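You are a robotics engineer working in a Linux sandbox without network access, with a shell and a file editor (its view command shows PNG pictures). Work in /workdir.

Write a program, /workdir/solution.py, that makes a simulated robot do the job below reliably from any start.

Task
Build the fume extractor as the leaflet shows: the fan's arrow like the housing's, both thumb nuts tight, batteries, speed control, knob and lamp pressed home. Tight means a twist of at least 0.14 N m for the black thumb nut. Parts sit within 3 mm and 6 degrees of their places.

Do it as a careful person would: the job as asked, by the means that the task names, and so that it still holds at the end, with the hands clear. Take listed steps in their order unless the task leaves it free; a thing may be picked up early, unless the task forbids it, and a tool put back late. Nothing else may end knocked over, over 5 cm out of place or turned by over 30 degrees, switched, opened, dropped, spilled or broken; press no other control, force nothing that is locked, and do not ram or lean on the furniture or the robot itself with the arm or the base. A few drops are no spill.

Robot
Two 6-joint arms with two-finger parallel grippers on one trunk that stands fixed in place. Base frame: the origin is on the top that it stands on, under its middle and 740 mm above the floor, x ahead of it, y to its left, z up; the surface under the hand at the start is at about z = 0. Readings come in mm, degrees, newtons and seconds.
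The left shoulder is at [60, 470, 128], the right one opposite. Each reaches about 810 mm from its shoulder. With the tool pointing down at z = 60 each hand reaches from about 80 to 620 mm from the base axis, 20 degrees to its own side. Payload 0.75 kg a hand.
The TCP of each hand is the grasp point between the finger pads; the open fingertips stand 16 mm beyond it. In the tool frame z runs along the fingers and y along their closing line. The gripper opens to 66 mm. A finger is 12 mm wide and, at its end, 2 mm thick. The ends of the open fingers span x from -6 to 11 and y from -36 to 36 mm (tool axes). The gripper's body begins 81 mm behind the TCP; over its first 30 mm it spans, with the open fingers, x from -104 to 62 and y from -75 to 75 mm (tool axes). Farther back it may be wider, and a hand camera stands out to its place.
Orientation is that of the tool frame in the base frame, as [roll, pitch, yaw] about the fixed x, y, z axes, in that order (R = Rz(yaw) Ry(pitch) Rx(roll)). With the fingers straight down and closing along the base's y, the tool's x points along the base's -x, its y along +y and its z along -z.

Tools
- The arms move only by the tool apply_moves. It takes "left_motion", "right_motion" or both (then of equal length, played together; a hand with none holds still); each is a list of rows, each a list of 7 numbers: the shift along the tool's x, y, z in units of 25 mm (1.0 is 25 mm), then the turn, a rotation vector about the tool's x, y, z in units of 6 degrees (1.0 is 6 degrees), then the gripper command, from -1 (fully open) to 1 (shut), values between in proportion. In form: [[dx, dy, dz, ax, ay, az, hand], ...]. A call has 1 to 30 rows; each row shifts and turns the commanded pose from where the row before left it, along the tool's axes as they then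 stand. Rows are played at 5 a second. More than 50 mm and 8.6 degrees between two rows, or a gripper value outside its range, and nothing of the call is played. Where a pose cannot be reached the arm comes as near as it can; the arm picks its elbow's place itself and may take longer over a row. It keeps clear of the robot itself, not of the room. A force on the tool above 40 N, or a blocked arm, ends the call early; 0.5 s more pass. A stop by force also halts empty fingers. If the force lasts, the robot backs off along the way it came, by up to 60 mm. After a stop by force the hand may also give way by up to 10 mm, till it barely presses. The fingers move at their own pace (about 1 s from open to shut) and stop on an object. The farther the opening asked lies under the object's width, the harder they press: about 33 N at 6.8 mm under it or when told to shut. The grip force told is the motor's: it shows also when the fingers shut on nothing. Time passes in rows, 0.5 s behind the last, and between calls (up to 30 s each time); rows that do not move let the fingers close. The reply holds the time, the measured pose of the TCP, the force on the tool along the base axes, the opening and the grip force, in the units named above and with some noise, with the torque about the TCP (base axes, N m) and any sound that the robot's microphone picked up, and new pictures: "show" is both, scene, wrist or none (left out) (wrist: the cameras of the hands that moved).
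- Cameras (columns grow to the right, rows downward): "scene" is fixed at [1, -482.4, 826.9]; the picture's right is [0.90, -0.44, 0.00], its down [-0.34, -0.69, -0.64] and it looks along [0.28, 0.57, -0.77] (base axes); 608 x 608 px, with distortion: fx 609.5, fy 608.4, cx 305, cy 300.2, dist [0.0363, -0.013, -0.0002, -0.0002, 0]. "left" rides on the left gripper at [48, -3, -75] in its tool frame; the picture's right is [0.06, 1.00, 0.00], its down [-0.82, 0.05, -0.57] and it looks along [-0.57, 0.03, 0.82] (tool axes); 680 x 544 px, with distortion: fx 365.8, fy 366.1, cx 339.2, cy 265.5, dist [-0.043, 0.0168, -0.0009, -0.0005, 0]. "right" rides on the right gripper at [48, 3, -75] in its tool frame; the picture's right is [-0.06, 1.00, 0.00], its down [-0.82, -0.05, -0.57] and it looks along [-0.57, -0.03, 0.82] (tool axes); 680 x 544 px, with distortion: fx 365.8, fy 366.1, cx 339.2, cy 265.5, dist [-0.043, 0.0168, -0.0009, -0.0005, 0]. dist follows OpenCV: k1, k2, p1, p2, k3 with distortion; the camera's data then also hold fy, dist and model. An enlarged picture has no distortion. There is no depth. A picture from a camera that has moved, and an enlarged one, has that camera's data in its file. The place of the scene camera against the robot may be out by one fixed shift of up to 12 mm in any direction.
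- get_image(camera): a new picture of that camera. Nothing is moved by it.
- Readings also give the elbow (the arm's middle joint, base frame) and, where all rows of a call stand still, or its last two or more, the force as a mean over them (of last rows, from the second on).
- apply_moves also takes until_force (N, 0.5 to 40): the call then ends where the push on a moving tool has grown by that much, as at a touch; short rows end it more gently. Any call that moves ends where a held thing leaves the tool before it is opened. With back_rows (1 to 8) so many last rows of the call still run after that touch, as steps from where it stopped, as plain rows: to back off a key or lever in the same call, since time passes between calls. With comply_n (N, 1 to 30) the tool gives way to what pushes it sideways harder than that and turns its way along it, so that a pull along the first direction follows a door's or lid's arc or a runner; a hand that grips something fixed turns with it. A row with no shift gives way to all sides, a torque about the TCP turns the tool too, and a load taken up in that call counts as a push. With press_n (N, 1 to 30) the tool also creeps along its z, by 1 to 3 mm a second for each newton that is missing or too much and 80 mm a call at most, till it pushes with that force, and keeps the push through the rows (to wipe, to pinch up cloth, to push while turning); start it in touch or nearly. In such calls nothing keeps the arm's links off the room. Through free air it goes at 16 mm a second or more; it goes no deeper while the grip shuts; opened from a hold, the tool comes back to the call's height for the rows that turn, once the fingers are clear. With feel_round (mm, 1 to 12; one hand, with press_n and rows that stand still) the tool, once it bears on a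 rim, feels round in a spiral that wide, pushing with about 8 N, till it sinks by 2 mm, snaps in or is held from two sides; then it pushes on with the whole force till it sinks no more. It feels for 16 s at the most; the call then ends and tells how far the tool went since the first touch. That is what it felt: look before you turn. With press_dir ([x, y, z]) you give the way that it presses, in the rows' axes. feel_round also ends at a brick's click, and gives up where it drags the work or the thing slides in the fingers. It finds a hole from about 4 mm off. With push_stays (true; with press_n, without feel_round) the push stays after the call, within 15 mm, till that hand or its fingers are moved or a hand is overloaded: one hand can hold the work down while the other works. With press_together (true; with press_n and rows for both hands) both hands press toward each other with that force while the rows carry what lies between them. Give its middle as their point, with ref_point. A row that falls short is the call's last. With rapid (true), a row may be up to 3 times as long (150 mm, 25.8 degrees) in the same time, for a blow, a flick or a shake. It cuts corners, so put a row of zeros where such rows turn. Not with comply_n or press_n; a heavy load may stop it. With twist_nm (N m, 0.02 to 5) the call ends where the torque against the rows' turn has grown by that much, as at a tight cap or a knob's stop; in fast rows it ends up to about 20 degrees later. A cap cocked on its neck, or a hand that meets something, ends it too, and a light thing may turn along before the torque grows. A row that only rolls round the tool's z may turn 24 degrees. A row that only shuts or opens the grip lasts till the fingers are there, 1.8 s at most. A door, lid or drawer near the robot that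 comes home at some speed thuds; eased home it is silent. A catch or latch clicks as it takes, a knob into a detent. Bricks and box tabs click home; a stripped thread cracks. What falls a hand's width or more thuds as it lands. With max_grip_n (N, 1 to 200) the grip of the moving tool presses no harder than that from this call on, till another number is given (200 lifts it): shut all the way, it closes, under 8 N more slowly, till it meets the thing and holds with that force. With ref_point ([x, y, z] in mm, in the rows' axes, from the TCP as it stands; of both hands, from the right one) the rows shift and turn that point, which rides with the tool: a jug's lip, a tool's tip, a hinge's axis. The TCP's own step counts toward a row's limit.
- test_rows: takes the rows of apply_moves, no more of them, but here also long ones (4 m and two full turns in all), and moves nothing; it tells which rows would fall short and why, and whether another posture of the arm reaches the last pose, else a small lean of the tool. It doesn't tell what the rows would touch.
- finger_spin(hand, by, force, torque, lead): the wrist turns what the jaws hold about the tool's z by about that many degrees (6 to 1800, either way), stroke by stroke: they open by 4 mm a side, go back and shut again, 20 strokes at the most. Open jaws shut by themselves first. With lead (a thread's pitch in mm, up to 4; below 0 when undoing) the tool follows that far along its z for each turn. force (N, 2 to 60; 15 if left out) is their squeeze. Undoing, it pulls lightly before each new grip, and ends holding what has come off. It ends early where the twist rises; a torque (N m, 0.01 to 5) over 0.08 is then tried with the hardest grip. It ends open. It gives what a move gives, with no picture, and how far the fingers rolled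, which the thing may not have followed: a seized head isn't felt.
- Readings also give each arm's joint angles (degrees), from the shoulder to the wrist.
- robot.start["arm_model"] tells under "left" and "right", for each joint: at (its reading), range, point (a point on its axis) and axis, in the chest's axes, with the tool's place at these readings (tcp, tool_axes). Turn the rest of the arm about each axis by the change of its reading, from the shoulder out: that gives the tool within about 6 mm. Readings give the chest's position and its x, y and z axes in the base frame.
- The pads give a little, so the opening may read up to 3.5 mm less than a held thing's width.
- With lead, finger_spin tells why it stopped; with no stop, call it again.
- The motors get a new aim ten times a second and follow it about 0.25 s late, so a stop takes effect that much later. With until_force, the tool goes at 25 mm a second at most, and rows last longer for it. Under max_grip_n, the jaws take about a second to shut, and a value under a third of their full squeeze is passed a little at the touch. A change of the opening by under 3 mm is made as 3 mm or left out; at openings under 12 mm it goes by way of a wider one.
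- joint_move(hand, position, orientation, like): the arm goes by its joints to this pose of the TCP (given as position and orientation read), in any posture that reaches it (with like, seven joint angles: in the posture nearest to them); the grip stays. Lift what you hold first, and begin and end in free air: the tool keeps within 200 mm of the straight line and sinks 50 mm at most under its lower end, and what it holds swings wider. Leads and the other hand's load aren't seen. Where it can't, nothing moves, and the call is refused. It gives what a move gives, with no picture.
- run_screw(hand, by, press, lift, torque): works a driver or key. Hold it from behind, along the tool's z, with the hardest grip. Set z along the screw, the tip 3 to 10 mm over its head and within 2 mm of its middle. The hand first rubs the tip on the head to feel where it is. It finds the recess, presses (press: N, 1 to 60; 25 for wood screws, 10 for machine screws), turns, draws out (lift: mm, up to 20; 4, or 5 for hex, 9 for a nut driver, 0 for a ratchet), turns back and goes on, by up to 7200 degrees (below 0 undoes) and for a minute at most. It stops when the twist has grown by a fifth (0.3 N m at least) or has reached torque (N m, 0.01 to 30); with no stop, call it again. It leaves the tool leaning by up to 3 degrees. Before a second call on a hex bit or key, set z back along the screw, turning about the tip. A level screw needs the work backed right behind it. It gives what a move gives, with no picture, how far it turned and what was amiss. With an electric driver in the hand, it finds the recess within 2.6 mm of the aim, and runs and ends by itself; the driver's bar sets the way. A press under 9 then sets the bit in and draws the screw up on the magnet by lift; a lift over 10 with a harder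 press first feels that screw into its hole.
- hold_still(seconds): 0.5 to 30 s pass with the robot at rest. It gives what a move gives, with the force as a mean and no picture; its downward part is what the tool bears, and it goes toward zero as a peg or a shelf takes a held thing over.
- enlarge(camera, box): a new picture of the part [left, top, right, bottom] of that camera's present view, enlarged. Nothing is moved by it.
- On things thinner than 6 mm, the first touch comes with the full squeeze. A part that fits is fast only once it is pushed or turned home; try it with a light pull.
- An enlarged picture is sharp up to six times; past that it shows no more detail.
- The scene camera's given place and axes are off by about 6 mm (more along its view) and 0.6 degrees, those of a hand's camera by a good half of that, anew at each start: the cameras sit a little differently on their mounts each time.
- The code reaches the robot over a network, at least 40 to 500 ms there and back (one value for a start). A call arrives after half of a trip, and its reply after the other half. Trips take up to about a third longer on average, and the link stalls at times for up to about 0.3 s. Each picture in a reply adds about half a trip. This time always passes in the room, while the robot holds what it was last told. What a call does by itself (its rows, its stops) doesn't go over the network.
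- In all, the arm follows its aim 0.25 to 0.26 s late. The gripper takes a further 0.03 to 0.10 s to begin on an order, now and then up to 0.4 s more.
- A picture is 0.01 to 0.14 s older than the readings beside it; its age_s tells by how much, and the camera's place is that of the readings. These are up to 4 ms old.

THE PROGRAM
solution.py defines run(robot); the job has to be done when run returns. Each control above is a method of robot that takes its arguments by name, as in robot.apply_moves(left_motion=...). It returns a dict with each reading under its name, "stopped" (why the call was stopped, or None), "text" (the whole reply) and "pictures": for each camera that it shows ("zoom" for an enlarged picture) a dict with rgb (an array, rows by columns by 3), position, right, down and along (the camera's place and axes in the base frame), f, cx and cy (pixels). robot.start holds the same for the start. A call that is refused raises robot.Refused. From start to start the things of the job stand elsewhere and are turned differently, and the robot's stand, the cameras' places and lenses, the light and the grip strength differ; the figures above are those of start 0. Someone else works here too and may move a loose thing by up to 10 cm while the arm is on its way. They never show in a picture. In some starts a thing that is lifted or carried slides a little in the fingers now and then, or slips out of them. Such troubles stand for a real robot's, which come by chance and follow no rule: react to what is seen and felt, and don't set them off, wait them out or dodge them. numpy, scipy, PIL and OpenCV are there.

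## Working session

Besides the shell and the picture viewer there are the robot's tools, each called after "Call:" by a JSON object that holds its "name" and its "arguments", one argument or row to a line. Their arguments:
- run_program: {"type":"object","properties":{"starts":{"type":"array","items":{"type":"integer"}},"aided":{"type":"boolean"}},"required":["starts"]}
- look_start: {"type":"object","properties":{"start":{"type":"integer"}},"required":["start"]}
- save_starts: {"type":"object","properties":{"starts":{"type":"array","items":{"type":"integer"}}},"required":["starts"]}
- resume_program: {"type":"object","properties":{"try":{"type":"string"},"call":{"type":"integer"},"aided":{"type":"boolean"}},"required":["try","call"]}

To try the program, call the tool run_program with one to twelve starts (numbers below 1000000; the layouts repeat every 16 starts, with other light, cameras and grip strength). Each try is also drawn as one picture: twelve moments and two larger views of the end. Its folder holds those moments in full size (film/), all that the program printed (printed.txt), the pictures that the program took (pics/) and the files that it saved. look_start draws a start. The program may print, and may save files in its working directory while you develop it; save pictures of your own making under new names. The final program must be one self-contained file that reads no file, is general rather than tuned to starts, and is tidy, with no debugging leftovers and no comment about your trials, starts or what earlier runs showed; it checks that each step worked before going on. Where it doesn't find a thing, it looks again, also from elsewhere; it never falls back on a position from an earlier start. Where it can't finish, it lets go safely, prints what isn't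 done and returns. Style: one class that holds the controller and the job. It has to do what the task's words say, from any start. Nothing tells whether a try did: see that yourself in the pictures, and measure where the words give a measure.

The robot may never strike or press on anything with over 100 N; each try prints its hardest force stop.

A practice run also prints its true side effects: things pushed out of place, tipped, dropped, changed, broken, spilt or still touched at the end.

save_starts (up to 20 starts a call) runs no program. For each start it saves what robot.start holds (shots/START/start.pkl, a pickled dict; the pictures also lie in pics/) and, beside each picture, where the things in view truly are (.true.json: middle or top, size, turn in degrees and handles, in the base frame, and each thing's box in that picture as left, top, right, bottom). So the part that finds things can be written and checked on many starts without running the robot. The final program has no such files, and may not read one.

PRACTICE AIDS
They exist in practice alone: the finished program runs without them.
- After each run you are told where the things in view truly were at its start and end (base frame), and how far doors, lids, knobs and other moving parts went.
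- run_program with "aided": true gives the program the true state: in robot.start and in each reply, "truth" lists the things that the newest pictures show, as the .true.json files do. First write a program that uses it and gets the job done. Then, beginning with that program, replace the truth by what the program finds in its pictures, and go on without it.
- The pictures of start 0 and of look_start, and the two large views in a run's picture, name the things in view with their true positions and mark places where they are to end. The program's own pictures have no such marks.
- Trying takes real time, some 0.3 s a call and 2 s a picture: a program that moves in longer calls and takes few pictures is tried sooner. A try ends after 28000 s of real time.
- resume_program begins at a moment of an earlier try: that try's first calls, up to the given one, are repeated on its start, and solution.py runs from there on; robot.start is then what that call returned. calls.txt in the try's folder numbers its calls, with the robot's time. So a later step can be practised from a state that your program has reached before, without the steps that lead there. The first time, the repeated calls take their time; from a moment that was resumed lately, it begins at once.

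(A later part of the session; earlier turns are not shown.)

```bash
cd /workdir && cat src/50_arm.py src/55_room.py src/60_motion.py
```

```text
# ---------------------------------------------------------------- the arm
# Joint vectors have six angles. At zero the arm points straight up; poses are given from the shoulder.

ELBOW, FOREARM, HAND = np.array([59.5, 0.0, 300.0]), 300.0, 199.7
LOWEST, HIGHEST = np.array([-120.0, -85, 18, -150, 18, -169]), np.array([120.0, 66, 165, 150, 122, 169])


def about(axis, angles):
    """Rotations about the x, y or z axis (0, 1 or 2) for an array of angles."""
    result = np.zeros(np.shape(angles) + (3, 3))
    a, b = (axis + 1) % 3, (axis + 2) % 3
    result[..., axis, axis] = 1
    result[..., a, a] = result[..., b, b] = np.cos(angles * RAD)
    result[..., b, a] = np.sin(angles * RAD)
    result[..., a, b] = -result[..., b, a]
    return result


def links(q):
    """The places of the elbow and the wrist, and the tool's pose."""
    upper = about(2, q[..., 0]) @ about(1, q[..., 1])
    lower = upper @ about(1, q[..., 2])
    elbow = upper @ ELBOW
    wrist = elbow + FOREARM * lower[..., 2]
    tool = np.zeros(q.shape[:-1] + (4, 4))
    tool[..., :3, :3] = lower @ about(2, q[..., 3]) @ about(1, q[..., 4]) @ about(2, q[..., 5])
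    tool[..., :3, 3], tool[..., 3, 3] = wrist + HAND * tool[..., :3, 2], 1
    return elbow, wrist, tool


def forward(q):
    return links(np.asarray(q, float))[2]


def backward(tool):
    """The joints for tool poses, with the elbow up; out of reach, the arm is stretched toward them."""
    wrist = tool[..., :3, 3] - HAND * tool[..., :3, 2]
    upper, slant = np.linalg.norm(ELBOW), np.arctan2(ELBOW[0], ELBOW[2])
    bend = np.arccos(np.clip(((wrist ** 2).sum(-1) - upper ** 2 - FOREARM ** 2) / (2 * upper * FOREARM), -1, 1))
    lean = (np.arctan2(np.hypot(wrist[..., 0], wrist[..., 1]), wrist[..., 2])
            - np.arctan2(FOREARM * np.sin(bend), upper + FOREARM * np.cos(bend)))
    heading = np.arctan2(wrist[..., 1], wrist[..., 0])
    rest = np.swapaxes(about(2, heading / RAD) @ about(1, (lean + bend) / RAD), -1, -2) @ tool[..., :3, :3]
    return np.stack([heading, lean - slant, bend + slant, np.arctan2(rest[..., 1, 2], rest[..., 0, 2]),
                     np.arccos(np.clip(rest[..., 2, 2], -1, 1)), np.arctan2(rest[..., 2, 1], -rest[..., 2, 0])],
                    -1) / RAD


def leeway(q):
    """How many degrees the tightest joint has left. The upper arm may not lean far back over the table's ends."""
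    aside = ELBOW[2] * np.minimum(np.sin(q[..., 1] * RAD), 0) * np.sin(q[..., 0] * RAD)
    return np.minimum(np.minimum(q - LOWEST, HIGHEST - q).min(-1), (90 - np.abs(aside)) / 3)


def differences(a, b, pivots):
    """The steps that nudge each of the poses b onto the poses a."""
    change = a @ np.linalg.inv(b)
    shifts = np.einsum("nij,nj->ni", change[:, :3, :3], pivots) + change[:, :3, 3] - pivots
    return np.c_[shifts, Rotation.from_matrix(change[:, :3, :3]).as_rotvec() / RAD]


def jacobian(shoulder, q, pivot):
    """The nudge of the tool about a pivot for one degree of each joint."""
    tools = shoulder @ forward(q + 0.01 * np.eye(6))
    return differences(tools, (shoulder @ forward(q))[None], np.tile(pivot, (6, 1))).T / 0.01


def rows_between(tools, grip):
    """The rows for apply_moves that lead from each tool pose to the next; long steps are divided."""
    gaps = differences(tools[1:], tools[:-1], tools[:-1, :3, 3])
    counts = 1 + np.linalg.norm(gaps.reshape(-1, 2, 3), axis=2) // [49.5, 8.5]
    tools = np.array([nudged(tool, gap * share) for tool, gap, count in zip(tools, gaps, counts.max(1))
                      for share in np.arange(count) / count] + [tools[-1]])
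    steps = np.linalg.inv(tools[:-1]) @ tools[1:]
    turns = Rotation.from_matrix(steps[:, :3, :3]).as_rotvec() / RAD
    return np.c_[steps[:, :3, 3] / 25, turns / 6, np.full(len(steps), grip)].round(7).tolist()


def paced(path, speed, turning=7.5):
    """Points along a dense joint path, one for each row, at up to speed mm a row and easing in and out."""
    tools = forward(path)
    steps = differences(tools[1:], tools[:-1], tools[:-1, :3, 3])
    need = np.maximum(np.linalg.norm(steps[:, :3], axis=1) / speed, np.linalg.norm(steps[:, 3:], axis=1) / turning)
    need = np.r_[0, np.cumsum(np.maximum(need, np.abs(np.diff(path, axis=0)).max(1) / 9) + 1e-9)]
    count = int(np.ceil(need[-1] + 1.4)) if need[-1] > 1 else 1
    rates = np.minimum(1, np.minimum(np.arange(count) + 1, 0.8 * (count - np.arange(count)) - 0.3) / 1.6)
    marks = np.cumsum(rates) / rates.sum() * need[-1]
    return np.stack([np.interp(marks, need, path[:, joint]) for joint in range(6)], 1)


# A calibration holds nudges of the shoulder and of the camera's mount, and for each joint the error of its
# reading: a fixed part, a part that follows the load, and the play in the way that it last turned.
CALIBRATION_SPREAD = np.array([[20, 20, 0.6, 0.1, 0.1, 1], [2.5, 2.5, 2.5, 0.35, 0.35, 0.35], [1, 1, 1, 3, 1.5, 3],
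                               [0.01, 0.4, 0.4, 0.4, 0.4, 0.01], [0.05, 0.05, 0.05, 0.2, 0.2, 0.1]])
SLACK_SPREAD = np.array([0.04, 0.05, 0.06, 0.12, 0.1, 0.1])


def loads(q):
    """For each joint, a figure for the weight that it bears, about zero in the middle of the work area."""
    elbow, wrist, tool = links(q)
    forearm = (wrist - elbow) / FOREARM
    hang = np.cross(Z, tool[..., :3, 2])
    out = np.hypot(forearm[..., 0], forearm[..., 1])
    return np.stack([0 * out, np.hypot(wrist[..., 0], wrist[..., 1]) / 300 - 1.3, out - 0.9,
                     (hang * forearm).sum(-1), (hang * unit(np.cross(forearm, tool[..., :3, 2]))).sum(-1), 0 * out], -1)


def reading_error(calibration, q, way):
    return calibration[2] + calibration[3] * loads(q) + calibration[4] * way


def camera_poses(arm, calibration, q, way):
    return (nudged(arm.rough_shoulder, calibration[0]) @ forward(q + reading_error(calibration, q, way))
            @ nudged(arm.rough_mount, calibration[1]))


def calibrate(arm):
    """Fits an arm's calibration to all its sightings of the site; what the last one leaves over is slack."""
    q, way, cameras, pivots, whiteners = (np.array([getattr(s, key) for s in arm.sightings])
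                                          for key in ("q", "way", "camera", "pivot", "whitener"))

    def misses(calibration):
        steps = differences(cameras, camera_poses(arm, calibration, q, way), pivots)
        return np.einsum("nij,nj->ni", whiteners, steps)

    values = arm.calibration / CALIBRATION_SPREAD
    for _ in range(3):
        now = misses(values * CALIBRATION_SPREAD)
        trust = 1 / np.sqrt(1 + (now ** 2).sum(1, keepdims=True) / 40)
        slopes = np.stack([((now - misses((values + step) * CALIBRATION_SPREAD)) * trust).ravel() / 1e-3
                           for step in 1e-3 * np.eye(values.size).reshape(-1, *values.shape)], 1)
        values = values + np.linalg.solve(slopes.T @ slopes + np.eye(values.size),
                                          slopes.T @ (now * trust).ravel() - values.ravel()).reshape(values.shape)
    arm.calibration = values * CALIBRATION_SPREAD
    arm.shoulder = nudged(arm.rough_shoulder, arm.calibration[0])
    arm.mount = nudged(arm.rough_mount, arm.calibration[1])
    last = arm.sightings[-1]
    arm.slack = SLACK_SPREAD ** 2 * ((last.whitener @ last.jacobian).T @ misses(arm.calibration)[-1])


# ---------------------------------------------------------------- room to move

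MAP_ORIGIN, MAP_SIZE = np.array([-560.0, -720.0]), np.array([960, 1440])
MARGINS, HEADROOM = (1, 2, 6, 12), np.array([0.5, 2.0, 4.0, 10.0])


def height_maps(pieces):
    """The heights of the pieces on a grid of 1 mm, widened by each of the margins. Walls are kept farther off
    at work than on the way, so that there is always a way out."""
    heights = np.zeros(MAP_SIZE[::-1], np.float32)
    for piece in sorted(pieces, key=lambda p: p.corners[:, 2].max()):
        outline = np.round(hull(piece.corners[:, :2] - MAP_ORIGIN) * 16).astype(np.int32)
        cv2.fillConvexPoly(heights, outline, float(piece.corners[:, 2].max()), shift=4)
    walls = heights * (heights > 400)

    def widened(layer, by):
        return cv2.dilate(layer, cv2.getStructuringElement(cv2.MORPH_ELLIPSE, (2 * by + 1,) * 2))
    return np.stack([np.maximum(widened(heights - walls, m), widened(walls, 10 * (m < 12))) for m in MARGINS])


def heights_at(maps, classes, points):
    cells = np.clip(np.round(points[..., :2] - MAP_ORIGIN), 0, MAP_SIZE - 1).astype(np.int32)
    return maps[classes, cells[..., 1], cells[..., 0]]


def clearance(maps, tools, points, classes):
    """For each tool pose, how far the lowest of the points that ride with it stays above its margin."""
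    result = np.zeros(len(tools))
    for start in range(0, len(tools), 2000):
        some = tools[start:start + 2000].astype(np.float32)
        placed = np.swapaxes(some[:, :3, :3] @ points.T.astype(np.float32) + some[:, :3, 3:], 1, 2)
        result[start:start + 2000] = (placed[..., 2] - heights_at(maps, classes, placed) - HEADROOM[classes]).min(1)
    return result


def raised(q, by, count=8):
    """A path that lifts the tool: straight up where the arm reaches, else from the shoulder and as far as it may."""
    path = backward(np.array([shifted(forward(q), Z * height) for height in np.linspace(0, by, count)]))
    if leeway(path).min() >= min(0, leeway(q) - 1e-6):
        return path
    path = np.linspace(q, q - np.eye(6)[1] * by / np.linalg.norm(forward(q)[:2, 3]) / RAD, count)
    return path[leeway(path) > min(-4, leeway(q) - 1)]


def spiral(attempt):
    """The small sideways offset for an attempt at a seat; the first two have none."""
    return turn(Z * 137.5 * attempt) @ X * 0.5 * np.sqrt(max(attempt - 1, 0))


# ---------------------------------------------------------------- the controller and the job

OPEN, MOVE_COST, SETBACK_COST, EASY, DOUBTFUL = 66.0, 40.0, 9.0, 30.0, 45.0
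# A joint stops short of its aim by a sag and, in the way that it turns, by its friction; both grow with its load.
LAG = np.array([[0, -0.9, -0.45, 0, -0.04, 0], [0.31, 0.55, 0.38, 0.13, 0.1, 0.3]]).T
LAG_PER_LOAD = np.array([[0, -0.93, -0.6, -0.48, -0.28, 0], [0, 0.43, 0, 0, 0, 0]]).T
LAG_SCATTER = np.array([0.09, 0.11, 0.18, 0.1, 0.18, 0.17])
STIFFNESS = np.array([50.0, 200, 200, 55, 100, 15])
STROKE, TURNING_GRIP, TWIST, NUT_GRIP = 108.0, 26.0, 0.17, np.array([3.5, 0.0, 15.5])
PARK = np.array([0.0, -38, 118, 0, 100, 0])
WORK_AREA = np.array([(x, y, 15.0) for x in range(-300, 191, 25) for y in range(-410, 411, 25)])
UNSEEN = box(-330, 200, -420, 420, 0, 105, "black")


class Trouble(Exception):
    """A step did not go as planned."""


class Lost(Trouble):
    """A part is not where it was taken to be."""

    def __init__(self, text, part):
        super().__init__(text)
        self.part = part


class Builder:
    """Builds the fume extractor. All poses are in the site frame, as the hands' cameras measure it."""

    def __init__(self, robot):
        self.robot, self.faults = robot, (Trouble, robot.Refused, ValueError)
        self.random = np.random.default_rng(0)
        self.arms = [self.make_arm(side, robot.start) for side in ("left", "right")]
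        self.parts, self.furniture, self.heard = [], [], []
        self.housing, self.site = np.eye(4), site_shape(np.eye(4))
        self.ground, self.attempt, self.cached_maps = None, None, (None, None)
        self.take(robot.start)

    # ------------------------------------------------------------ readings

    @staticmethod
    def measured(side, reply):
        return pose(reply[side + "_position"],
                    Rotation.from_euler("xyz", reply[side + "_orientation"], degrees=True).as_matrix())

    def make_arm(self, side, start):
        base = pose(np.add(start["chest position"], start["arm_model"][side]["point"][1]))
        lens = make_view(start["pictures"][side])
        mount = inverse(self.measured(side, start)) @ lens.at
        return Record(side=side, base=base, rough_shoulder=base, shoulder=base, rough_mount=mount, mount=mount,
                      calibration=np.zeros_like(CALIBRATION_SPREAD), sightings=[], slack=np.zeros(6), way=np.zeros(6),
                      aim=None, opening=OPEN, held=None, lag=LAG.copy(), lens=lens, setbacks=[],
                      doubt=np.tile(np.diag([0.12, 0.08]) ** 2, (6, 1, 1)))

    def take(self, reply):
        for arm in self.arms:
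            arm.read = backward(inverse(arm.base) @ self.measured(arm.side, reply))
            arm.width = reply[arm.side + "_gripper_width"]
        self.heard += [line for line in reply["text"].splitlines() if line.startswith("heard")]
        return reply

    @staticmethod
    def joints(arm):
        return arm.read + reading_error(arm.calibration, arm.read, arm.way) + arm.slack

    def tool(self, arm):
        return arm.shoulder @ forward(self.joints(arm))

    @staticmethod
    def joints_for(arm, tools):
        return backward(inverse(arm.shoulder) @ tools)

    # ------------------------------------------------------------ moving

    def regain_aim(self, arm):
        """Rows count from the commanded pose; where that is not known, this sets it to where the arm is."""
        if arm.aim is None:
            arm.aim = arm.read + self.lag(arm, arm.read, 0)
            tool = arm.base @ forward(arm.aim)
            angles = Rotation.from_matrix(tool[:3, :3]).as_euler("xyz", degrees=True)
            self.take(self.robot.joint_move(hand=arm.side, position=tool[:3, 3].tolist(), orientation=angles.tolist(),
                                            like=self.reply_angles(arm)))

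    @staticmethod
    def reply_angles(arm):
        signs = [-1, 1, 1, -1, 1, -1] if arm.side == "left" else 1
        return np.insert(arm.read * signs, 2, 0).tolist()

    def send(self, arm, aims, **options):
        """Plays one row for each set of joint aims."""
        self.regain_aim(arm)
        rows = rows_between(forward(np.vstack([arm.aim, aims])), 1 - 2 * arm.opening / OPEN)
        for start in range(0, len(rows), 30):
            reply = self.take(self.robot.apply_moves(**{arm.side + "_motion": rows[start:start + 30]}, **options))
            if reply["stopped"]:
                break
        exact = not (reply["stopped"] or "press_n" in options or "out of reach" in reply["text"])
        arm.aim = aims[-1] if exact else None
        if arm.held and (arm.width < max(arm.held.width - 5, 1.5) or "left the tool" in (reply["stopped"] or "")):
            part = self.give_up_load(arm)
            raise Lost(f"the {part.kind.name} slipped out of the fingers", part)
        return reply

    def give_up_load(self, arm):
        part = arm.held.part
        part.pose, arm.held = self.tool(arm) @ arm.held.in_hand, None
        return part

    @staticmethod
    def lag(arm, q, push):
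        sag, friction = (arm.lag + LAG_PER_LOAD * loads(q)[:, None]).T
        return sag + push * np.maximum(friction, 0.06)

    def follow(self, arm, path, still=1, learn=True, press=None, **options):
        """Leads the joints along a path, with each motor's aim set ahead by its lag. Press is a wrench for the
        tool to exert at each point of the path."""
        self.regain_aim(arm)
        start = anchor = self.joints(arm)
        push, aims = np.zeros(6), []
        for i, q in enumerate(path):
            moving = np.abs(q - anchor) > 0.015
            push, anchor = np.where(moving, np.sign(q - anchor), push), np.where(moving, q, anchor)
            arm.way = np.where(push != 0, push, arm.way)
            aims.append(q - reading_error(arm.calibration, q, arm.way) - arm.slack + self.lag(arm, q, push))
            if press is not None:
                slopes = jacobian(arm.shoulder, q, carry(arm.shoulder @ forward(q), PAD))
                aims[-1] += (press[i] * np.repeat([1e-3 / RAD, 1], 3)) @ slopes / STIFFNESS / RAD
        reply = self.send(arm, np.array(aims + aims[-1:] * still), **options)
        if learn and press is None and arm.aim is not None:
            self.learn_lag(arm, push, np.abs(path[-1] - start))
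        return reply

    def learn_lag(self, arm, push, travel):
        """A Kalman filter tracks each joint's sag and friction."""
        drift = min(0.1, 0.012 + 0.002 * travel[:5].sum())
        surprise = np.clip(arm.aim - arm.read - self.lag(arm, arm.read, push), -0.5, 0.5)
        for joint in range(6):
            doubt = arm.doubt[joint] + np.diag([drift, 0.4 * drift]) ** 2
            if push[joint]:
                effect = np.array([1.0, push[joint]])
                gain = doubt @ effect / (effect @ doubt @ effect + LAG_SCATTER[joint] ** 2)
                arm.lag[joint] += gain * surprise[joint]
                doubt = doubt - np.outer(gain, effect @ doubt)
            arm.doubt[joint] = doubt
        arm.lag = np.clip(arm.lag, LAG - [0.8, 0.25], LAG + [0.8, 0.4])

    def glide(self, arm, goal, speed=20.0, start=None, **options):
        """Moves the tool along a straight line."""
        start = self.tool(arm) if start is None else start
        step = difference(goal, start)
        path = self.joints_for(arm, np.array([nudged(start, step * share) for share in np.linspace(0, 1, 25)]))
        if leeway(path).min() < -5:
            raise Trouble("a straight move is out of reach")
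        return self.follow(arm, paced(path, speed), **options)

    def settle(self, arm, goal, point=None, within=0.5, tries=5):
        """Corrects the tool's pose till a point that rides with it is within so many mm of its place. Where that
        goes slowly, the commanded pose has drifted, and is set anew."""
        point = goal[:3, 3] if point is None else point
        for attempt in range(tries + 1):
            miss = difference(self.tool(arm), goal, point)
            size = np.linalg.norm(miss * [1, 1, 0.5, 0.8, 0.8, 0.5])
            if size < within or attempt == tries:
                return size
            if attempt == 2 and size > 1.6:
                arm.aim, arm.lag[:, 0] = None, LAG[:, 0]
            self.glide(arm, goal, 10.0, still=0)

    def set_opening(self, arm, opening, **options):
        self.regain_aim(arm)
        arm.opening = float(np.clip(opening, 0, OPEN))
        return self.send(arm, arm.aim[None], **options)

    def maps(self, without=None, seats=()):
        """Height maps of all that stands on the table but for one part, and of what is to be in some seats."""
        things = [(part.kind, part.pose) for part in self.parts if part is not without and part.pose is not None]
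        things += [(kind, self.housing @ pose(place)) for kind, place in seats]
        key = [len(self.furniture), self.housing.round(1).tobytes()] + [where.round(2).tobytes() for _, where in things]
        if key != self.cached_maps[0]:
            pieces = [moved(piece, where) for kind, where in things for piece in kind.form.pieces]
            self.cached_maps = (key, height_maps([*self.site.pieces, *self.furniture, *pieces]))
        return self.cached_maps[1]

    def headroom(self, arm, path):
        """For each set of joints, how far the gripper and its load stay above the widest margin."""
        points = gripper_points(arm.held.width if arm.held else OPEN)[0]
        if arm.held:
            points = np.vstack([points, carry(arm.held.in_hand, arm.held.part.kind.form.points[::5])])
        return clearance(self.maps(), arm.shoulder @ forward(path), points, np.full(len(points), 3))

    def ways_up(self, arm, q):
        """The ways up from a set of joints that end clear of everything."""
        return [path for path in (raised(q, by) for by in (0, 15, 30, 50, 75, 105, 140, 190, 250))
                if self.headroom(arm, path[-1:])[0] >= 0]

    def route(self, arm, start, goal):
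        """A free way between two sets of joints: up as far as needed and across, by a detour if need be; and down.
        An arm that stands too close to a wall may begin by moving away from it."""
        def free(*stops):
            path = np.vstack([np.linspace(a, b, 12 + int(np.abs(a - b).max() / 2)) for a, b in zip(stops, stops[1:])])
            if leeway(path).min() < min(-4, leeway(np.array(stops)).min() - 0.5):
                return None
            clear = self.headroom(arm, path) >= 0
            return path if clear[clear[:8].argmax():].all() else None

        ups, downs = self.ways_up(arm, start) or [raised(start, 75)], self.ways_up(arm, goal)
        pairs = sorted(itertools.product(range(len(ups)), range(len(downs))), key=lambda p: sum(p) + max(p) / 9)
        middle = (start + goal) / 2
        detours = self.random.uniform([middle[0] - 35, -15, 45, -35, 65, -100],
                                      [middle[0] + 35, 30, 105, 35, 110, 100], (60, 6))
        detours = sorted(detours[(self.headroom(arm, detours) > 10) & (leeway(detours) > 0)],
                         key=lambda q: np.linalg.norm(q - middle))
        for via in [[]] + [[q] for q in detours]:
            for i, j in pairs[::-len(pairs) // 5] if via and pairs else pairs:
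                across = free(ups[i][-1], *via, downs[j][-1])
                if across is not None:
                    return np.vstack([ups[i], across]), downs[j][::-1]
        raise Trouble("there is no free way for the arm")

    def travel(self, arm, goal, speed=44.0):
        if arm.aim is not None and np.abs(arm.aim - arm.read - self.lag(arm, arm.read, 0)).max() > 2.5:
            arm.aim = None
        self.regain_aim(arm)
        start = self.joints(arm)
        if np.abs(goal - start).max() > 25:
            arm.slack = np.zeros(6)
        for path, pace in zip(self.route(arm, start, goal), (speed, 18.0)):
            if np.abs(path[-1] - path[0]).max() > 0.01 and self.follow(arm, paced(path, pace))["stopped"]:
                raise Trouble("the arm was stopped on its way")

    def parked(self, arm):
        return np.abs(self.joints(arm) - PARK)[:3].max() < 8

    def use(self, arm):
        """Makes room for an arm by parking the other one."""
        for other in self.arms:
            if other is not arm and not self.parked(other):
                self.travel(other, PARK)
        return arm
```

```bash
cd /workdir && cat src/70_looking.py src/75_inventory.py src/80_planning.py
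```

```text
    # ------------------------------------------------------------ looking

    def bodies(self, without=None):
        return [(self.site, np.eye(4)), (TABLE, np.eye(4))] + [
            (part.kind.form, part.pose) for part in self.parts if part is not without and part.pose is not None]

    def look(self, arm):
        """Takes a picture with a hand's camera, finds the camera's pose from the site and learns from that."""
        self.regain_aim(arm)
        view = make_view(self.send(arm, arm.aim[None], show="wrist")["pictures"][arm.side])
        tool, others = self.tool(arm), self.bodies()[1:]
        view.at, pivot = tool @ arm.mount, tool[:3, 3]
        self.block(view, arm, tool)
        rough = len(arm.sightings) < 3
        result = fit([view], self.site, np.eye(4), [1.5, 1.5, 1.5, 0.3, 0.3, 0.3], others, pivot=pivot)
        if rough or result.score < 0.5 and result.count > 150:
            sought = seek_site(view, self.site, others, pivot)
            result = sought if sought.score > max(result.score + 0.15 * (not rough), 0.55) else result
        view.sighted = result.score > (0.55 if rough else 0.42) and result.count > 40
        if view.sighted:
            view.at = inverse(result.pose) @ view.at
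            slopes = jacobian(arm.shoulder, self.joints(arm), pivot)
            trust = min(1, 100 / result.count) * min(1, result.score / 0.65) ** 4
            spread = (np.linalg.inv(trust * result.information + 1e-3 * np.eye(6))
                      + slopes @ np.diag(SLACK_SPREAD ** 2) @ slopes.T)
            arm.sightings.append(Record(q=arm.read, way=arm.way, camera=view.at, pivot=pivot, jacobian=slopes,
                                        whitener=np.linalg.inv(np.linalg.cholesky(spread))))
            calibrate(arm)
        view.tool = view.at @ inverse(arm.mount)
        self.block(view, arm, view.tool)
        if view.sighted and not rough:
            self.track_housing(view)
        del view.blockers[1:]
        return view

    @staticmethod
    def block(view, arm, tool):
        view.blockers = [(finger_shape(arm.held.width if arm.held else arm.width), tool)]
        view.blockers += [(arm.held.part.kind.form, tool @ arm.held.in_hand)] if arm.held else []

    def track_housing(self, view):
        """Follows the housing, which has some play between its stops, together with what is fitted to it."""
        others, best = [(BENCH, np.eye(4))] + self.bodies()[1:], None
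        for yaw in (0, -1.2, 1.2):
            start = nudged(self.housing, yaw * np.r_[0, 0, 0, Z])
            result = fit([view], HOUSING, start, [0.3, 0.3, 0.01, 0.01, 0.01, 0.3], others)
            best = result if best is None or result.score > best.score + 0.06 else best
            if best.score > 0.65 or best.count < 40:
                break
        if best.score > 0.5 and best.count > 40:
            found = pose(best.pose[:3, 3] * [1, 1, 0], turn(turn_vector(best.pose) * Z))
            for part in self.parts:
                part.pose = found @ inverse(self.housing) @ part.pose if part.fitted else part.pose
            self.housing, self.site = found, site_shape(found)

    def outlooks(self, arm, target=None, distance=(230, 340), slant=(0, 28), count=1500):
        """Random joint sets from which a hand's camera looks down at a target, or anywhere at the work area."""
        draw = self.random.uniform
        targets = np.c_[draw(-280, 160, count), draw(-400, 400, count), np.zeros(count)] if target is None else target
        looking = about(2, draw(0, 360, count)) @ about(1, 180 - np.sqrt(draw(*np.square(slant), count)))
        tools = np.tile(np.eye(4), (count, 1, 1))
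        tools[:, :3, :3] = looking @ about(2, draw(0, 360, count)) @ about(1, np.full(count, 14.0))
        tools[:, :3, 3] = (targets - looking[..., 2] * draw(*distance, count)[:, None]
                           - tools[:, :3, :3] @ arm.mount[:3, 3])
        q = self.joints_for(arm, tools)
        q = q[(leeway(q) > 4) & (np.abs(q[:, 3]) < 70)]
        q = q[self.headroom(arm, q) > (12 if len(arm.sightings) > 2 else 35)]
        return q[clearance(self.maps(), arm.shoulder @ forward(q), *gripper_points(OPEN)) > 0]

    def effort(self, arm, q):
        """About how many seconds it takes to get to each set of joints."""
        return (np.abs(q - self.joints(arm)) / [25, 25, 30, 38, 38, 38]).max(-1)

    def look_at(self, target, unlike=(), part=None, arms=None, side=0 * Z, **limits):
        """Looks at a place from nearby, with nothing in between: unlike earlier views, and from a side if given."""
        choices = []
        for arm in arms or self.arms:
            options = self.outlooks(arm, target, **limits)
            cameras = arm.shoulder @ forward(options) @ arm.mount
            rays = cameras[:, :3, 3] - target
            novelty = np.min([np.linalg.norm(unit(rays) - unit(view.at[:3, 3] - target), axis=1)
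                              + 0.2 * np.linalg.norm(cameras[:, :3, 0] - view.at[:3, 0], axis=1) for view in unlike]
                             + [np.full(len(options), 0.9)], 0)
            hidden = sum(cast(self.bodies(part), target + 0.5 * corner, rays)[0] < 1
                         for corner in circle(part.kind.radius, 4, count=5)) if part else 0
            costs = self.effort(arm, options) + 5 * self.parked(arm) + 4 * hidden
            costs -= 10 * novelty + 30 * unit(rays) @ side
            choices += [(costs.min(), arm, options[costs.argmin()])] if len(options) else []
        if not choices:
            raise Trouble("a place can't be looked at")
        _, arm, q = min(choices, key=lambda choice: choice[0])
        arm.opening = OPEN
        self.travel(self.use(arm), q)
        return self.look(arm)

    def in_sight(self, view):
        rays = WORK_AREA - view.at[:3, 3]
        seen = (np.linalg.norm(rays, axis=1) < 430) & (unit(rays)[:, 2] < -0.7)
        seen[seen] = unhidden(view, WORK_AREA[seen], self.bodies(), 25)
        return seen

    def scan(self, arm, need, count):
        """Looks from where most of the work area that needs a look is in sight; returns the views."""
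        views, fingers = [], finger_shape(OPEN + 6)
        with self.keeping_high(), contextlib.suppress(Trouble):
            for _ in range(count):
                arm.opening = OPEN
                options = self.outlooks(arm, count=700)[:90]
                gains = np.array([need @ self.in_sight(Record(**{**vars(arm.lens), "at": tool @ arm.mount,
                                                                 "blockers": [(fingers, tool)]}))
                                  for tool in arm.shoulder @ forward(options)])
                if gains.max(initial=0) < 14:
                    break
                self.travel(self.use(arm), options[(gains / (6 + self.effort(arm, options))).argmax()])
                views.append(self.look(arm))
                need[self.in_sight(views[-1])] *= 0.25
        return views

    @contextlib.contextmanager
    def keeping_high(self):
        """Keeps the hands above anything that may stand in the work area unseen."""
        self.furniture.append(UNSEEN)
        try:
            yield
        finally:
            self.furniture.pop()

    def survey(self):
        """Finds the site, calibrates both arms on it and returns views of the whole work area."""
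        site = rough_site(make_view(self.robot.start["pictures"]["scene"]))
        for arm in self.arms:
            arm.shoulder = arm.rough_shoulder = inverse(site) @ arm.base
        stands = [(inverse(site)[:3, 3], 60, 700)] + [(arm.shoulder[:3, 3], 110, 190) for arm in self.arms]
        self.furniture = [lathe([(radius, 0), (radius, top)], "black", *place[:2]) for place, radius, top in stands]
        self.furniture += [box(LEAFLET_X + 15 * i, 400, -330, 330, 0, 30 * (i + 1), "white") for i in range(10)]
        self.furniture += [box(-100, 200, -640, BOARD.y0 - 30, 0, 90, "blue")]
        self.furniture += [box(-560, 400, y + 118 * np.sign(y), 720 * np.sign(y), 0, 900, "white")
                           for y in (arm.shoulder[1, 3] for arm in self.arms)]
        free = heights_at(height_maps(self.furniture), 1, SEARCH_GRID) == 0
        self.ground = np.where(free, ground_level(SEARCH_GRID), np.nan)
        need, views = np.ones(len(WORK_AREA)), []
        for arm in self.arms[::-1]:
            first = []
            for _ in range(12):
                with self.keeping_high(), contextlib.suppress(Trouble):
                    first.append(self.look_at(np.array([-30.0, 0, 30]), first, arms=[arm], distance=(280, 380),
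                                              slant=(0, 40)))
                    need[self.in_sight(first[-1])] *= 0.4 if first[-1].sighted else 1
                if len(arm.sightings) == 3:
                    break
            else:
                raise Trouble("the housing was not found")
            views += [view for view in first if view.sighted] + self.scan(arm, need, 7)
        return views

    # ------------------------------------------------------------ keeping track of the parts

    def inventory(self, views):
        """Finds the parts: first those that stand in the holders, then the loose ones, then by new looks the rest."""
        self.parts = [Record(kind=kind, pose=None, fitted=False, origin=None) for kind, _ in STEPS]
        for kind, (x, y, _) in zip((FAN, CARBON, PLEATED, FLEECE, GRILLE, GRILLE), HOLDERS):
            part = next(part for part in self.parts if part.kind is kind and part.pose is None)
            part.pose = part.origin = pose((x, y, HOLDER_FLOOR))
        for part in [part for part in self.parts if part.pose is not None]:
            self.find_at(views, part, part.pose)
        order = [LID, PLEATED, CARBON, BATTERY, LAMP, KNOB, FAN, FLEECE, CONTROL, GRILLE, NUT]
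        for part in sorted(self.parts, key=lambda part: order.index(part.kind)):
            if part.pose is None:
                self.find_in(views, part, [self.ground], 0.5)
        for step, part in enumerate(self.parts):
            if part.pose is None:
                with contextlib.suppress(Trouble):
                    self.recover(part, self.seat(step))

    def find_in(self, views, part, floors, certain=1.0):
        """Searches views for a part; a find that is not certain has to be borne out by a closer look."""
        others = self.bodies(part)
        results = [result for floor in floors for result in search(views, part.kind, others, floor)]
        for result in sorted(results, key=lambda result: -result.quality)[:3]:
            part.pose = result.pose
            with contextlib.suppress(Trouble):
                if (result.quality > certain and (part.kind is not NUT or part.pose[2, 2] > 0.99)
                        or result.quality > 0.15 and self.examine(part)):
                    return True
        part.pose = None
        return False

    def relocate(self, views, part):
        """Measures a loose part's pose from views of about where it is; tells whether it is there."""
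        kind, others = part.kind, self.bodies(part)
        place, starts = carry(part.pose, kind.middle), [part.pose]
        level = max(carry(part.pose, kind.form.corners)[:, 2].min(), 0)
        for view in views:
            view.novel = ~explained(view, others)
            starts += guesses(view, kind, place, level if level > BOARD.top + 5 else None, 2)
        result = max((locate(views, kind, start, others, (12, 6, 3)) for start in starts), key=lambda r: r.quality)
        found = result.quality > 0.42 or result.belief > 0.62
        if found:
            part.pose = nearest_twin(kind, result.pose, part.pose, kind.lookalikes)
        return found

    def examine(self, part):
        place, views = carry(part.pose, part.kind.middle), []
        for _ in range(2):
            views.append(self.look_at(place, views, part, distance=np.add((130, 200), part.kind.radius), slant=(0, 35)))
        return self.relocate(views, part)

    def recover(self, part, seat):
        """Looks for a part around the place where it was last known, then farther and farther from there."""
        last = next(where for where in (part.pose, part.origin, seat) if where is not None)
        place = carry(last, part.kind.middle)
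        hints = [where for where in (seat, shifted(seat, 5 * Z), part.origin) if where is not None]
        part.pose, views = None, []
        tops = heights_at(self.maps(), 3 * (part.kind.radius > 50), SEARCH_GRID)
        floors = [self.ground, np.where(tops > self.ground + 4, tops, np.nan)]
        for radius in (110, 110, 250, 900, 900):
            need = 1.0 * (np.linalg.norm((WORK_AREA - place)[:, :2], axis=1) < radius)
            for arm in sorted(self.arms, key=lambda arm: np.linalg.norm(arm.shoulder[:3, 3] - place)):
                fresh = self.scan(arm, need, 3 if radius < 200 else 6)
                views = views[-12:] + fresh
                if fresh and (any(self.find_at(views, part, hint) for hint in hints)
                              or self.find_in(views, part, floors)):
                    return
        raise Trouble(f"the {part.kind.name} can't be found")

    def find_at(self, views, part, where):
        """Tells whether views show a part at a pose that it is likely to have."""
        others = self.bodies(part)
        views = views_of(views, part.kind, carry(where, part.kind.middle) + 0.3 * part.kind.size * Z, others, 3)
        result = judged(views, part.kind, where, others, [1, 1, 1, 1, 1, 1], (4, 3)) if len(views) > 1 else None
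        part.pose = result.pose if result and (result.quality > 0.3 or result.belief > 0.55) else None
        return part.pose is not None

    def read_arrow(self, part, views=()):
        """Makes sure which way round the fan stands, from its arrow and the label on its hub."""
        place, others, views = carry(part.pose, part.kind.middle), self.bodies(part), list(views)
        face, edge = part.pose[:3, 1], np.cross(part.pose[:3, 1], Z)
        sides = [0 * Z, edge, -edge, face, -face, edge, -edge]
        while True:
            part.pose, lead = arrow_turn(views, part.kind, part.pose, others)
            if lead > 40:
                return
            if not sides:
                raise Lost("the fan's arrow can't be seen", part)
            views.append(self.look_at(place, views, part, side=sides.pop(0), distance=(170, 260), slant=(20, 55)))

    # ------------------------------------------------------------ planning

    def seat(self, step):
        return self.housing @ pose(STEPS[step][1])

    def awkwardness(self, arm, tools, openings, maps, rise=30.0):
        """A cost for each tool pose: infinite if the arm can't get there or the gripper has no room, and higher
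        near poses at which something went wrong."""
        low, high = self.joints_for(arm, tools), self.joints_for(arm, shifted(tools, Z * rise))
        spare = np.where(np.abs(high - low).max(1) < 70, np.minimum(leeway(low), leeway(high)), -1)
        room = np.full(len(tools), -1.0)
        for opening in set(openings):
            some = (openings == opening) & (spare > 1)
            room[some] = sum(share * clearance(maps, tools[some], *gripper_points(opening + more)).clip(-99, 6)
                             for more, share in ((0, 0.75), (9, 0.02)))
        lean = np.arccos(-tools[:, 2, 2].clip(-1, 1)) / RAD
        cost = (3 * (lean / 30) ** 2 + 6 * np.maximum(lean - 53, 0) + 40 / np.maximum(spare, 1)
                + 12 / (1 + np.maximum(room, 0)) + (low[:, 3] / 45) ** 2 + (low[:, 5] / 110) ** 2)
        setbacks = sum(np.linalg.norm((tools - setback) * [1, 1, 1, 0.02], axis=(1, 2)) < 0.65
                       for setback in arm.setbacks)
        return np.where(room > 0, cost + SETBACK_COST * setbacks ** 2, np.inf)

    def easiest(self, paths, opening, maps):
        """Of some paths of the tool, the easiest one with the arm for it; None if there is none."""
        tools = paths.reshape(-1, 4, 4)
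        costs = np.array([
            self.awkwardness(arm, tools, np.full(len(tools), opening), maps).reshape(paths.shape[:2]).max(1)
            + np.where(np.ptp(self.joints_for(arm, paths)[..., 5], axis=1) < 180, 0, np.inf) for arm in self.arms])
        side, path = np.unravel_index(costs.argmin(), costs.shape)
        return Record(arm=self.arms[side], tools=paths[path], cost=costs.min()) if np.isfinite(costs.min()) else None

    def grasps_at(self, arm, kind, where, maps, seating=False, wanted=True):
        """For each grasp of a part at a pose: its cost (infinite if it can't be done) and the tool's pose."""
        costs, best = np.full(len(kind.tools), np.inf), np.zeros((len(kind.tools), 4, 4))
        lies = where @ kind.twins
        up = np.einsum("tj,gjk->tgk", lies[:, 2, :3], kind.tools[:, :3, :3])
        twin, grasp = np.nonzero((np.abs(up[..., 1]) < 0.42) & (up[..., 2] < -np.cos(66 * RAD)) & wanted)
        tools = lies[twin] @ kind.tools[grasp]
        cost = kind.costs[grasp] + 60 * np.abs(tools[:, 2, 1]) + self.awkwardness(
            arm, tools, kind.widths[grasp] + (4 if seating else 7), maps, kind.entry + 3 if seating else 30)
        for i in np.argsort(-cost):
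            costs[grasp[i]], best[grasp[i]] = cost[i], tools[i]
        return costs, best

    @staticmethod
    def free_spots(kind, maps, count=14):
        """Places on flat ground with room for a part, spread over the work area."""
        grid = np.stack(np.meshgrid(np.arange(-300.0, 150, 5), np.arange(-400.0, 400, 5)), -1)
        flat = (np.abs(heights_at(maps, 1, grid) - ground_level(grid)) < 1) & (
            np.abs(inside_board(grid[..., 0], grid[..., 1])) > 5)
        room = ndimage.distance_transform_edt(flat) * 5 - kind.radius
        worth = np.where(room > 4, np.minimum(room, 35) - np.abs(grid[..., 1]) / 20, -np.inf)
        spots = []
        while len(spots) < count and worth.max() > -np.inf:
            spots.append(grid.reshape(-1, 2)[worth.argmax()])
            worth[np.linalg.norm(grid - spots[-1], axis=-1) < 70] = -np.inf
        return spots

    def plan(self, part, step, aside=False):
        """The first move of the easiest way to get a part to the seat of a step, directly or by setting it down
        between; None if there is no way. A move aside always sets it down."""
        kind, seat = part.kind, self.seat(step)
        now, later = self.maps(part), self.maps(part, STEPS[:step] if aside else ())
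        tables = [[self.grasps_at(arm, kind, part.pose, now) for arm in self.arms],
                  [self.grasps_at(arm, kind, seat, later, True) for arm in self.arms]]
        costs = np.array([[cost for cost, _ in row] for row in tables])
        move = None if aside else self.first_move(part, tables, False)
        if np.isfinite(costs[0].min()) and (move is None or move.cost > MOVE_COST + 25):
            rests = [spin @ rest for rest in kind.rests[:kind.stands]
                     for spin in spins(360 if kind.round and abs(rest[2, 2]) > 0.99 else 30)]
            wanted = (kind.costs == 0) | (costs[0].min(0) < costs[0].min() + 6) | np.isfinite(costs[1]).any(0)
            tables += [[self.grasps_at(arm, kind, set_down(kind, rest, spot), later, wanted=wanted)
                        for arm in self.arms] for spot in self.free_spots(kind, later) for rest in rests]
            move = self.first_move(part, tables, aside)
        return move

    def first_move(self, part, tables, aside):
        """The tables hold the grasps of each arm where a part is, in its seat and where it may be set down.
        A grasp that the arm can't come down to is struck out when it would be chosen."""
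        costs = np.array([[cost for cost, _ in row] for row in tables])
        costs[0] += 3 * MOVE_COST * (costs[0] > DOUBTFUL)
        while True:
            rest_of_way = np.where(np.arange(len(tables)) == 1, 0, np.inf)
            for _ in range(4):
                onward = (costs + rest_of_way[:, None, None])[1:]
                rest_of_way[2:] = (costs + onward.min(0) + MOVE_COST)[2:].min((1, 2))
            onward[0] += np.inf if aside else 0
            totals = costs[0] + onward.min(0)
            if not np.isfinite(totals.min()):
                return None
            side, grasp = np.unravel_index(totals.argmin(), totals.shape)
            arm, target = self.arms[side], 1 + onward[:, side, grasp].argmin()
            pick, place = (tables[i][side][1][grasp] for i in (0, target))
            barred = [i for i, tool in ((0, pick), (target, place)) for height in (30, 55)
                      if len(self.ways_up(arm, self.within_reach(arm, shifted(tool, height * Z)))) < 2]
            if not barred:
                return Record(cost=totals.min(), arm=arm, part=part, width=part.kind.widths[grasp], pick=pick,
                              doubtful=costs[0, side, grasp] > DOUBTFUL, seating=target == 1,
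                              goal=place @ inverse(pick) @ part.pose)
            costs[barred, side, grasp] = np.inf

    def within_grasp(self, kind, where, maps):
        return min(self.grasps_at(arm, kind, where, maps)[0].min() for arm in self.arms) < EASY
```

```bash
cd /workdir && cat src/85_handling.py src/86_sliding.py
```

```text
    # ------------------------------------------------------------ handling

    def widest_gap(self, maps, tool, width, gaps):
        """The widest of some gaps by which the fingers can stand off a part without meeting anything."""
        fitting = [gap for gap in gaps if clearance(maps, tool[None], *gripper_points(width + gap))[0] > 0]
        return max(fitting[0] if fitting else gaps[-1], 12.5 - width)

    def approach(self, arm, tool, offset, speed=44.0):
        """Brings the tool to some offset from a pose at which it is to work."""
        self.attempt = (arm, tool)
        self.travel(self.use(arm), self.within_reach(arm, shifted(tool, offset)), speed)

    def sight_part(self, arm, part, reaches):
        """Looks at a part from where the hand is. Returns its pose as the hand has to meet it."""
        view = self.look(arm)
        result = judged([view], part.kind, part.pose, self.bodies(part), [4, 4, 1, 1.5, 1.5, 5], reaches)
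        if result.belief > 0.5:
            part.pose = nearest_twin(part.kind, result.pose, part.pose)
        elif not self.relocate([view], part):
            if result.belief < 0.38:
                raise Lost(f"the {part.kind.name} is not where it was", part)
            part.pose = nearest_twin(part.kind, result.pose, part.pose)
        return self.tool(arm) @ inverse(view.tool) @ part.pose

    def pick(self, move):
        """Takes a part from where it lies and lifts it clear."""
        arm, part, kind = move.arm, move.part, move.part.kind
        hold = inverse(part.pose) @ move.pick
        up = unit(Z - move.pick[2, 1] * move.pick[:3, 1])
        gap = self.widest_gap(self.maps(part), move.pick, move.width, (22, 16, 12, 9, 7))
        tips = carry(move.pick, gripper_points(move.width + gap)[0])[:, 2].min()
        clear = carry(part.pose, kind.form.corners)[:, 2].max() - tips + 4
        offsets = np.outer(clear + np.arange(22, 80, 8), up)
        room = clearance(self.maps(), np.array([shifted(move.pick, by) for by in offsets]), *gripper_points(OPEN))
        arm.opening = OPEN
        self.approach(arm, move.pick, offsets[np.minimum(room, 2).argmax()])
        first = self.sight_part(arm, part, (14, 7, 3))
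        if np.abs(difference(first @ hold, move.pick)).max() > 9:
            raise Trouble(f"the {kind.name} has shifted")
        arm.opening = min(move.width + gap, OPEN)
        self.glide(arm, shifted(first @ hold, up * clear), 12.0, still=2)
        goal = self.sight_part(arm, part, (7, 3)) @ hold
        point = carry(goal, PAD)
        self.settle(arm, shifted(goal, up * clear), point + up * clear, within=min(1.2, gap / 8))
        self.glide(arm, goal, 7.0)
        if self.settle(arm, goal, point, within=0.9, tries=3) > 3.5:
            raise Trouble(f"the fingers do not get to the {kind.name}")
        in_hand = inverse(self.tool(arm)) @ goal @ inverse(hold)
        self.set_opening(arm, 0)
        if not max(move.width - 4.5, 1.5) < arm.width < move.width + 2:
            raise Lost(f"the fingers missed the {kind.name}", part)
        squeezed = in_hand @ hold
        in_hand = nudged(in_hand, np.r_[-carry(squeezed, PAD)[1] * Y, turn_vector(swing(squeezed[:3, 1], Y))],
                         carry(squeezed, PAD))
        arm.held = Record(part=part, in_hand=in_hand, width=move.width)
        part.origin, part.pose = part.pose, None
        self.lift(arm, 22.0, up)

    def within_reach(self, arm, tool):
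        """The joints for a tool pose; if it is out of reach, for the same point with the tool leaning a little."""
        toward = unit(np.cross(Z, arm.shoulder[:3, 3] - tool[:3, 3]))
        options = self.joints_for(arm, np.array([nudged(tool, np.r_[0, 0, 0, toward * lean], carry(tool, PAD))
                                                 for lean in np.arange(0, 25, 1.5)]))
        return options[np.minimum(leeway(options), 1).argmax()]

    def lift(self, arm, height, up=Z):
        start = self.tool(arm)
        path = np.array([self.within_reach(arm, shifted(start, up * h)) for h in np.linspace(0, height, 8)])
        self.follow(arm, paced(np.unwrap(path, axis=0, period=360), 10.0), learn=False)

    def sight_load(self, arm):
        """Measures how the held part sits in the fingers, where it may have slid."""
        held, view = arm.held, self.look(arm)
        form, others, axes = held.part.kind.form, self.bodies(), np.kron(np.eye(2), view.tool[:3, :3])
        hold = axes @ np.diag(np.array([3, 0.7, 3, 1, 4, 1.5]) ** -2) @ axes.T + np.diag([1.0, 1, 0, 0, 0, 0])
        pivot, expected = carry(view.tool, PAD), view.tool @ held.in_hand

        def worth(result):
            slip = difference(result.pose, expected, pivot) / [30, 30, 30, 14, 14, 14]
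            return np.sqrt(result.count) * (result.score - 0.3) * np.exp(-np.linalg.norm(slip))

        best = fit([view], form, expected, hold, others, pivot=pivot, reaches=(8, 4, 3), limit=400)
        if best.score < 0.72:
            starts = [nudged(expected, np.r_[-slide * Z, twist * view.tool[:3, 1]], pivot)
                      for slide, twist in itertools.product((-3, 0, 3, 6, 9), (0, -10, 10))]
            starts += sweep(view, form, expected, others, 30, (-3, 0, 3), (0.94, 1, 1.06), 4)
            best = max([best] + [fit([view], form, start, hold, others, expected, pivot, (10, 5, 3), 400)
                                 for start in starts], key=worth)
        if best.score > 0.35:
            held.in_hand = inverse(view.tool) @ best.pose

    def push(self, arm, goal, force, rows=4, speed=6.0):
        """Moves the tool down toward a pose, with a force that builds up on the last part of the way."""
        start = self.tool(arm)
        step = difference(goal, start)
        path = paced(self.joints_for(arm, np.array([nudged(start, step * s) for s in np.linspace(0, 1, 12)])), speed)
        press = np.outer(np.r_[np.zeros(len(path)), np.linspace(0, force, rows + 1)[1:]], [0, 0, -1, 0, 0, 0])
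        return self.follow(arm, np.vstack([path, np.tile(path[-1], (rows, 1))]), still=2, press=press)

    def relax(self, arm):
        """Takes all force off the tool, where it is."""
        self.follow(arm, np.tile(self.joints(arm), (2, 1)), learn=False)

    def release(self, arm):
        """Lets go of the held part and draws the fingers up clear of it."""
        kind, tool = arm.held.part.kind, self.tool(arm)
        width = np.ptp(kind.form.corners @ arm.held.in_hand[1, :3]) if kind.round else arm.held.width
        opening = width + self.widest_gap(self.maps(), tool, width, (16, 12, 9, 6, 4))
        part = self.give_up_load(arm)
        self.set_opening(arm, opening)
        tips = carry(tool, gripper_points(round(opening))[0])[:, 2].min()
        self.lift(arm, carry(part.pose, kind.form.corners)[:, 2].max() - tips + 20)

    def bring(self, arm, goal, height):
        """Carries the held part to some height over a pose, and returns the nearest twin of that pose."""
        held = arm.held
        self.approach(arm, goal @ inverse(held.in_hand), Z * height, 36.0)
        self.sight_load(arm)
        return nearest_twin(held.part.kind, goal, self.tool(arm) @ held.in_hand)

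    def put_down(self, arm, goal):
        goal = self.bring(arm, goal, 22)
        tool = goal @ inverse(arm.held.in_hand)
        self.glide(arm, shifted(tool, 5 * Z), 8.0)
        self.settle(arm, shifted(tool, 5 * Z), within=1.5, tries=2)
        self.push(arm, shifted(tool, -Z), 1.5, rows=1, speed=3.0)
        self.relax(arm)
        self.release(arm)

    # ------------------------------------------------------------ moving things that can't be grasped

    def slide_plan(self, part, goal, maps, from_behind=False):
        """How the fingertips can slide a part to a pose, if nothing is in its way: pressing on its top, or pushing
        it from behind."""
        middle, outline = carry(part.pose, part.kind.middle), carry(part.pose, part.kind.form.points)
        step, bottom = difference(goal, part.pose, middle), outline[:, 2].min()
        stages = np.array([nudged(np.eye(4), step * share, middle) for share in np.linspace(0, 1, 16)])
        swept = np.array([carry(stage, outline) for stage in stages[2:]])
        if heights_at(maps, 0, swept).max() > max(bottom, BOARD.top) + 2:
            return None
        if from_behind:
            back, opening = -unit(step[:3]), 0.0
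            tools = touches(np.r_[middle[:2], bottom + 5] + back * (((outline - middle) @ back).max() + 12))
            tools = tools[clearance(self.maps(), tools, *gripper_points(opening)) > 0]
        else:
            opening = np.clip(min(np.ptp(outline @ spin[:3, 0]) for spin in spins(15)) - 16, 0, 50)
            tools = touches((*middle[:2], outline[:, 2].max()))
        plan = len(tools) and self.easiest(stages[None, ::3] @ tools[:, None], opening, maps)
        return plan and Record(**vars(plan), opening=opening, goal=goal, from_behind=from_behind)

    def slide(self, part, plan):
        arm, first = plan.arm, plan.tools[0]
        path = paced(self.joints_for(arm, plan.tools), 7.0, 3.0)
        arm.opening = plan.opening
        self.approach(arm, first, Z * (18 + plan.from_behind * part.kind.size))
        self.look(arm)
        if plan.from_behind:
            self.settle(arm, shifted(first, Z * part.kind.size), within=1.2, tries=3)
            self.glide(arm, first, 6.0)
            self.follow(arm, path, still=2, learn=False)
            self.glide(arm, shifted(self.tool(arm), 4 * unit(first[:3, 3] - plan.tools[-1][:3, 3])), learn=False)
        else:
            self.glide(arm, shifted(first, 4 * Z), 6.0)
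            self.push(arm, first, 3.0, rows=1, speed=3.0)
            self.follow(arm, path, still=2, learn=False, press_n=5.0, press_dir=(-first[2, :3]).tolist())
        part.pose = plan.goal
        self.lift(arm, 25.0 + plan.from_behind * part.kind.size)
        if not self.examine(part):
            raise Lost(f"the {part.kind.name} did not slide as meant", part)

    def tip_plan(self, y, maps):
        """How the fingertips can tip a flat fan up over the board's near edge, at some place along it."""
        edge, touch = np.array([BOARD.x0, y, BOARD.top]), np.array([-80.0, 0, 16.5 - BOARD.top])
        if heights_at(maps, 2, edge + np.array([(x, v, 0) for x in range(-80, 30, 5) for v in range(-40, 41, 5)])
                      ).max() > BOARD.top:
            return None
        angles = np.linspace(0, 95, 20)
        tips = edge + np.array([turn(Y * angle) @ touch for angle in angles])
        paths = [[pose(tip, turn(Y * (angle / 4 - 18)) @ turn(180 * X)) @ pose(-TIP - 5.5 * X)
                  for tip, angle in zip(tips, angles)]]
        plan = self.easiest(np.array(paths), 40.0, maps)
        return plan and Record(**vars(plan), edge=edge, pushes=unit(edge - tips))

    def tip_up(self, part, plan):
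        arm = plan.arm
        arm.opening = 40.0
        behind = carry(part.pose, part.kind.form.corners)[:, 0].min() - (BOARD.x0 - 80) - 7
        start = shifted(plan.tools[0], X * behind)
        self.approach(arm, start, 25 * Z)
        self.look(arm)
        self.glide(arm, start, 7.0)
        self.settle(arm, start, within=1.2, tries=3)
        self.glide(arm, plan.tools[0], 4.0, learn=False)
        rows = np.r_[0, 0, 0, np.arange(len(plan.tools))]
        forces = plan.pushes[rows] * np.minimum(4 + 3 * np.arange(len(rows)), 13)[:, None]
        self.follow(arm, self.joints_for(arm, plan.tools[rows]), still=2, press=np.c_[forces, 0 * forces])
        self.relax(arm)
        part.pose = nudged(shifted(part.pose, -X * (behind + 7)), np.r_[0, 0, 0, 90 * Y], plan.edge)
        self.lift(arm, 25.0)
        if not self.examine(part):
            raise Lost("the fan did not stand up", part)

    def stand_up(self, part):
        """A fan that lies flat is too wide for the fingers: it is slid to the board's edge and tipped up over it."""
        maps, middle = self.maps(part), carry(part.pose, part.kind.middle)
        askew = (np.arctan2(part.pose[1, 0], part.pose[0, 0]) / RAD + 45) % 90 - 45
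        plan = self.tip_plan(middle[1], maps)
        if plan and abs(askew) < 17 and -62 < middle[0] - BOARD.x0 < -36:
            return self.tip_up(part, plan)
        for y in sorted(np.arange(-330.0, 331, 10), key=lambda y: abs(y - middle[1])):
            goal = set_down(part.kind, turned(-askew * Z) @ part.pose, np.array([BOARD.x0 - 49, y]))
            plan = all(self.tip_plan(y + off, maps) for off in (-12, 12)) and self.slide_plan(part, goal, maps)
            if plan:
                return self.slide(part, plan)
        raise Trouble("the fan lies flat where it can't be stood up")

    def shove(self, part, seats=()):
        """Slides a part to a place nearby where it is easily grasped, even with some seats filled; tells whether
        there was a way to. It is pushed squarely from behind if it can be."""
        kind, middle, lie = part.kind, carry(part.pose, part.kind.middle), levelled(part.kind, part.pose)
        now, later = self.maps(part), self.maps(part, seats)
        square = unit(lie[:3, np.abs(lie[2, :3]).argmin()] * [1, 1, 0])
        for from_behind, turns in ((True, spins(90)), (True, spins(30)), (False, spins(20))):
            for distance, spin in itertools.product((35, 55, 80, 110, 145), self.random.permutation(turns)):
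                goal = set_down(kind, lie, middle + distance * spin[:3, :3] @ square)
                outline = carry(goal, kind.form.points)
                if (heights_at(later, 2, outline).max() < outline[:, 2].min() + 1 and goal[2, 3] < lie[2, 3] + 1
                        and np.ptp(ground_level(outline)) == 0 and self.within_grasp(kind, goal, later)):
                    plan = self.slide_plan(part, goal, now, from_behind)
                    if plan:
                        self.slide(part, plan)
                        return True
        return False
```

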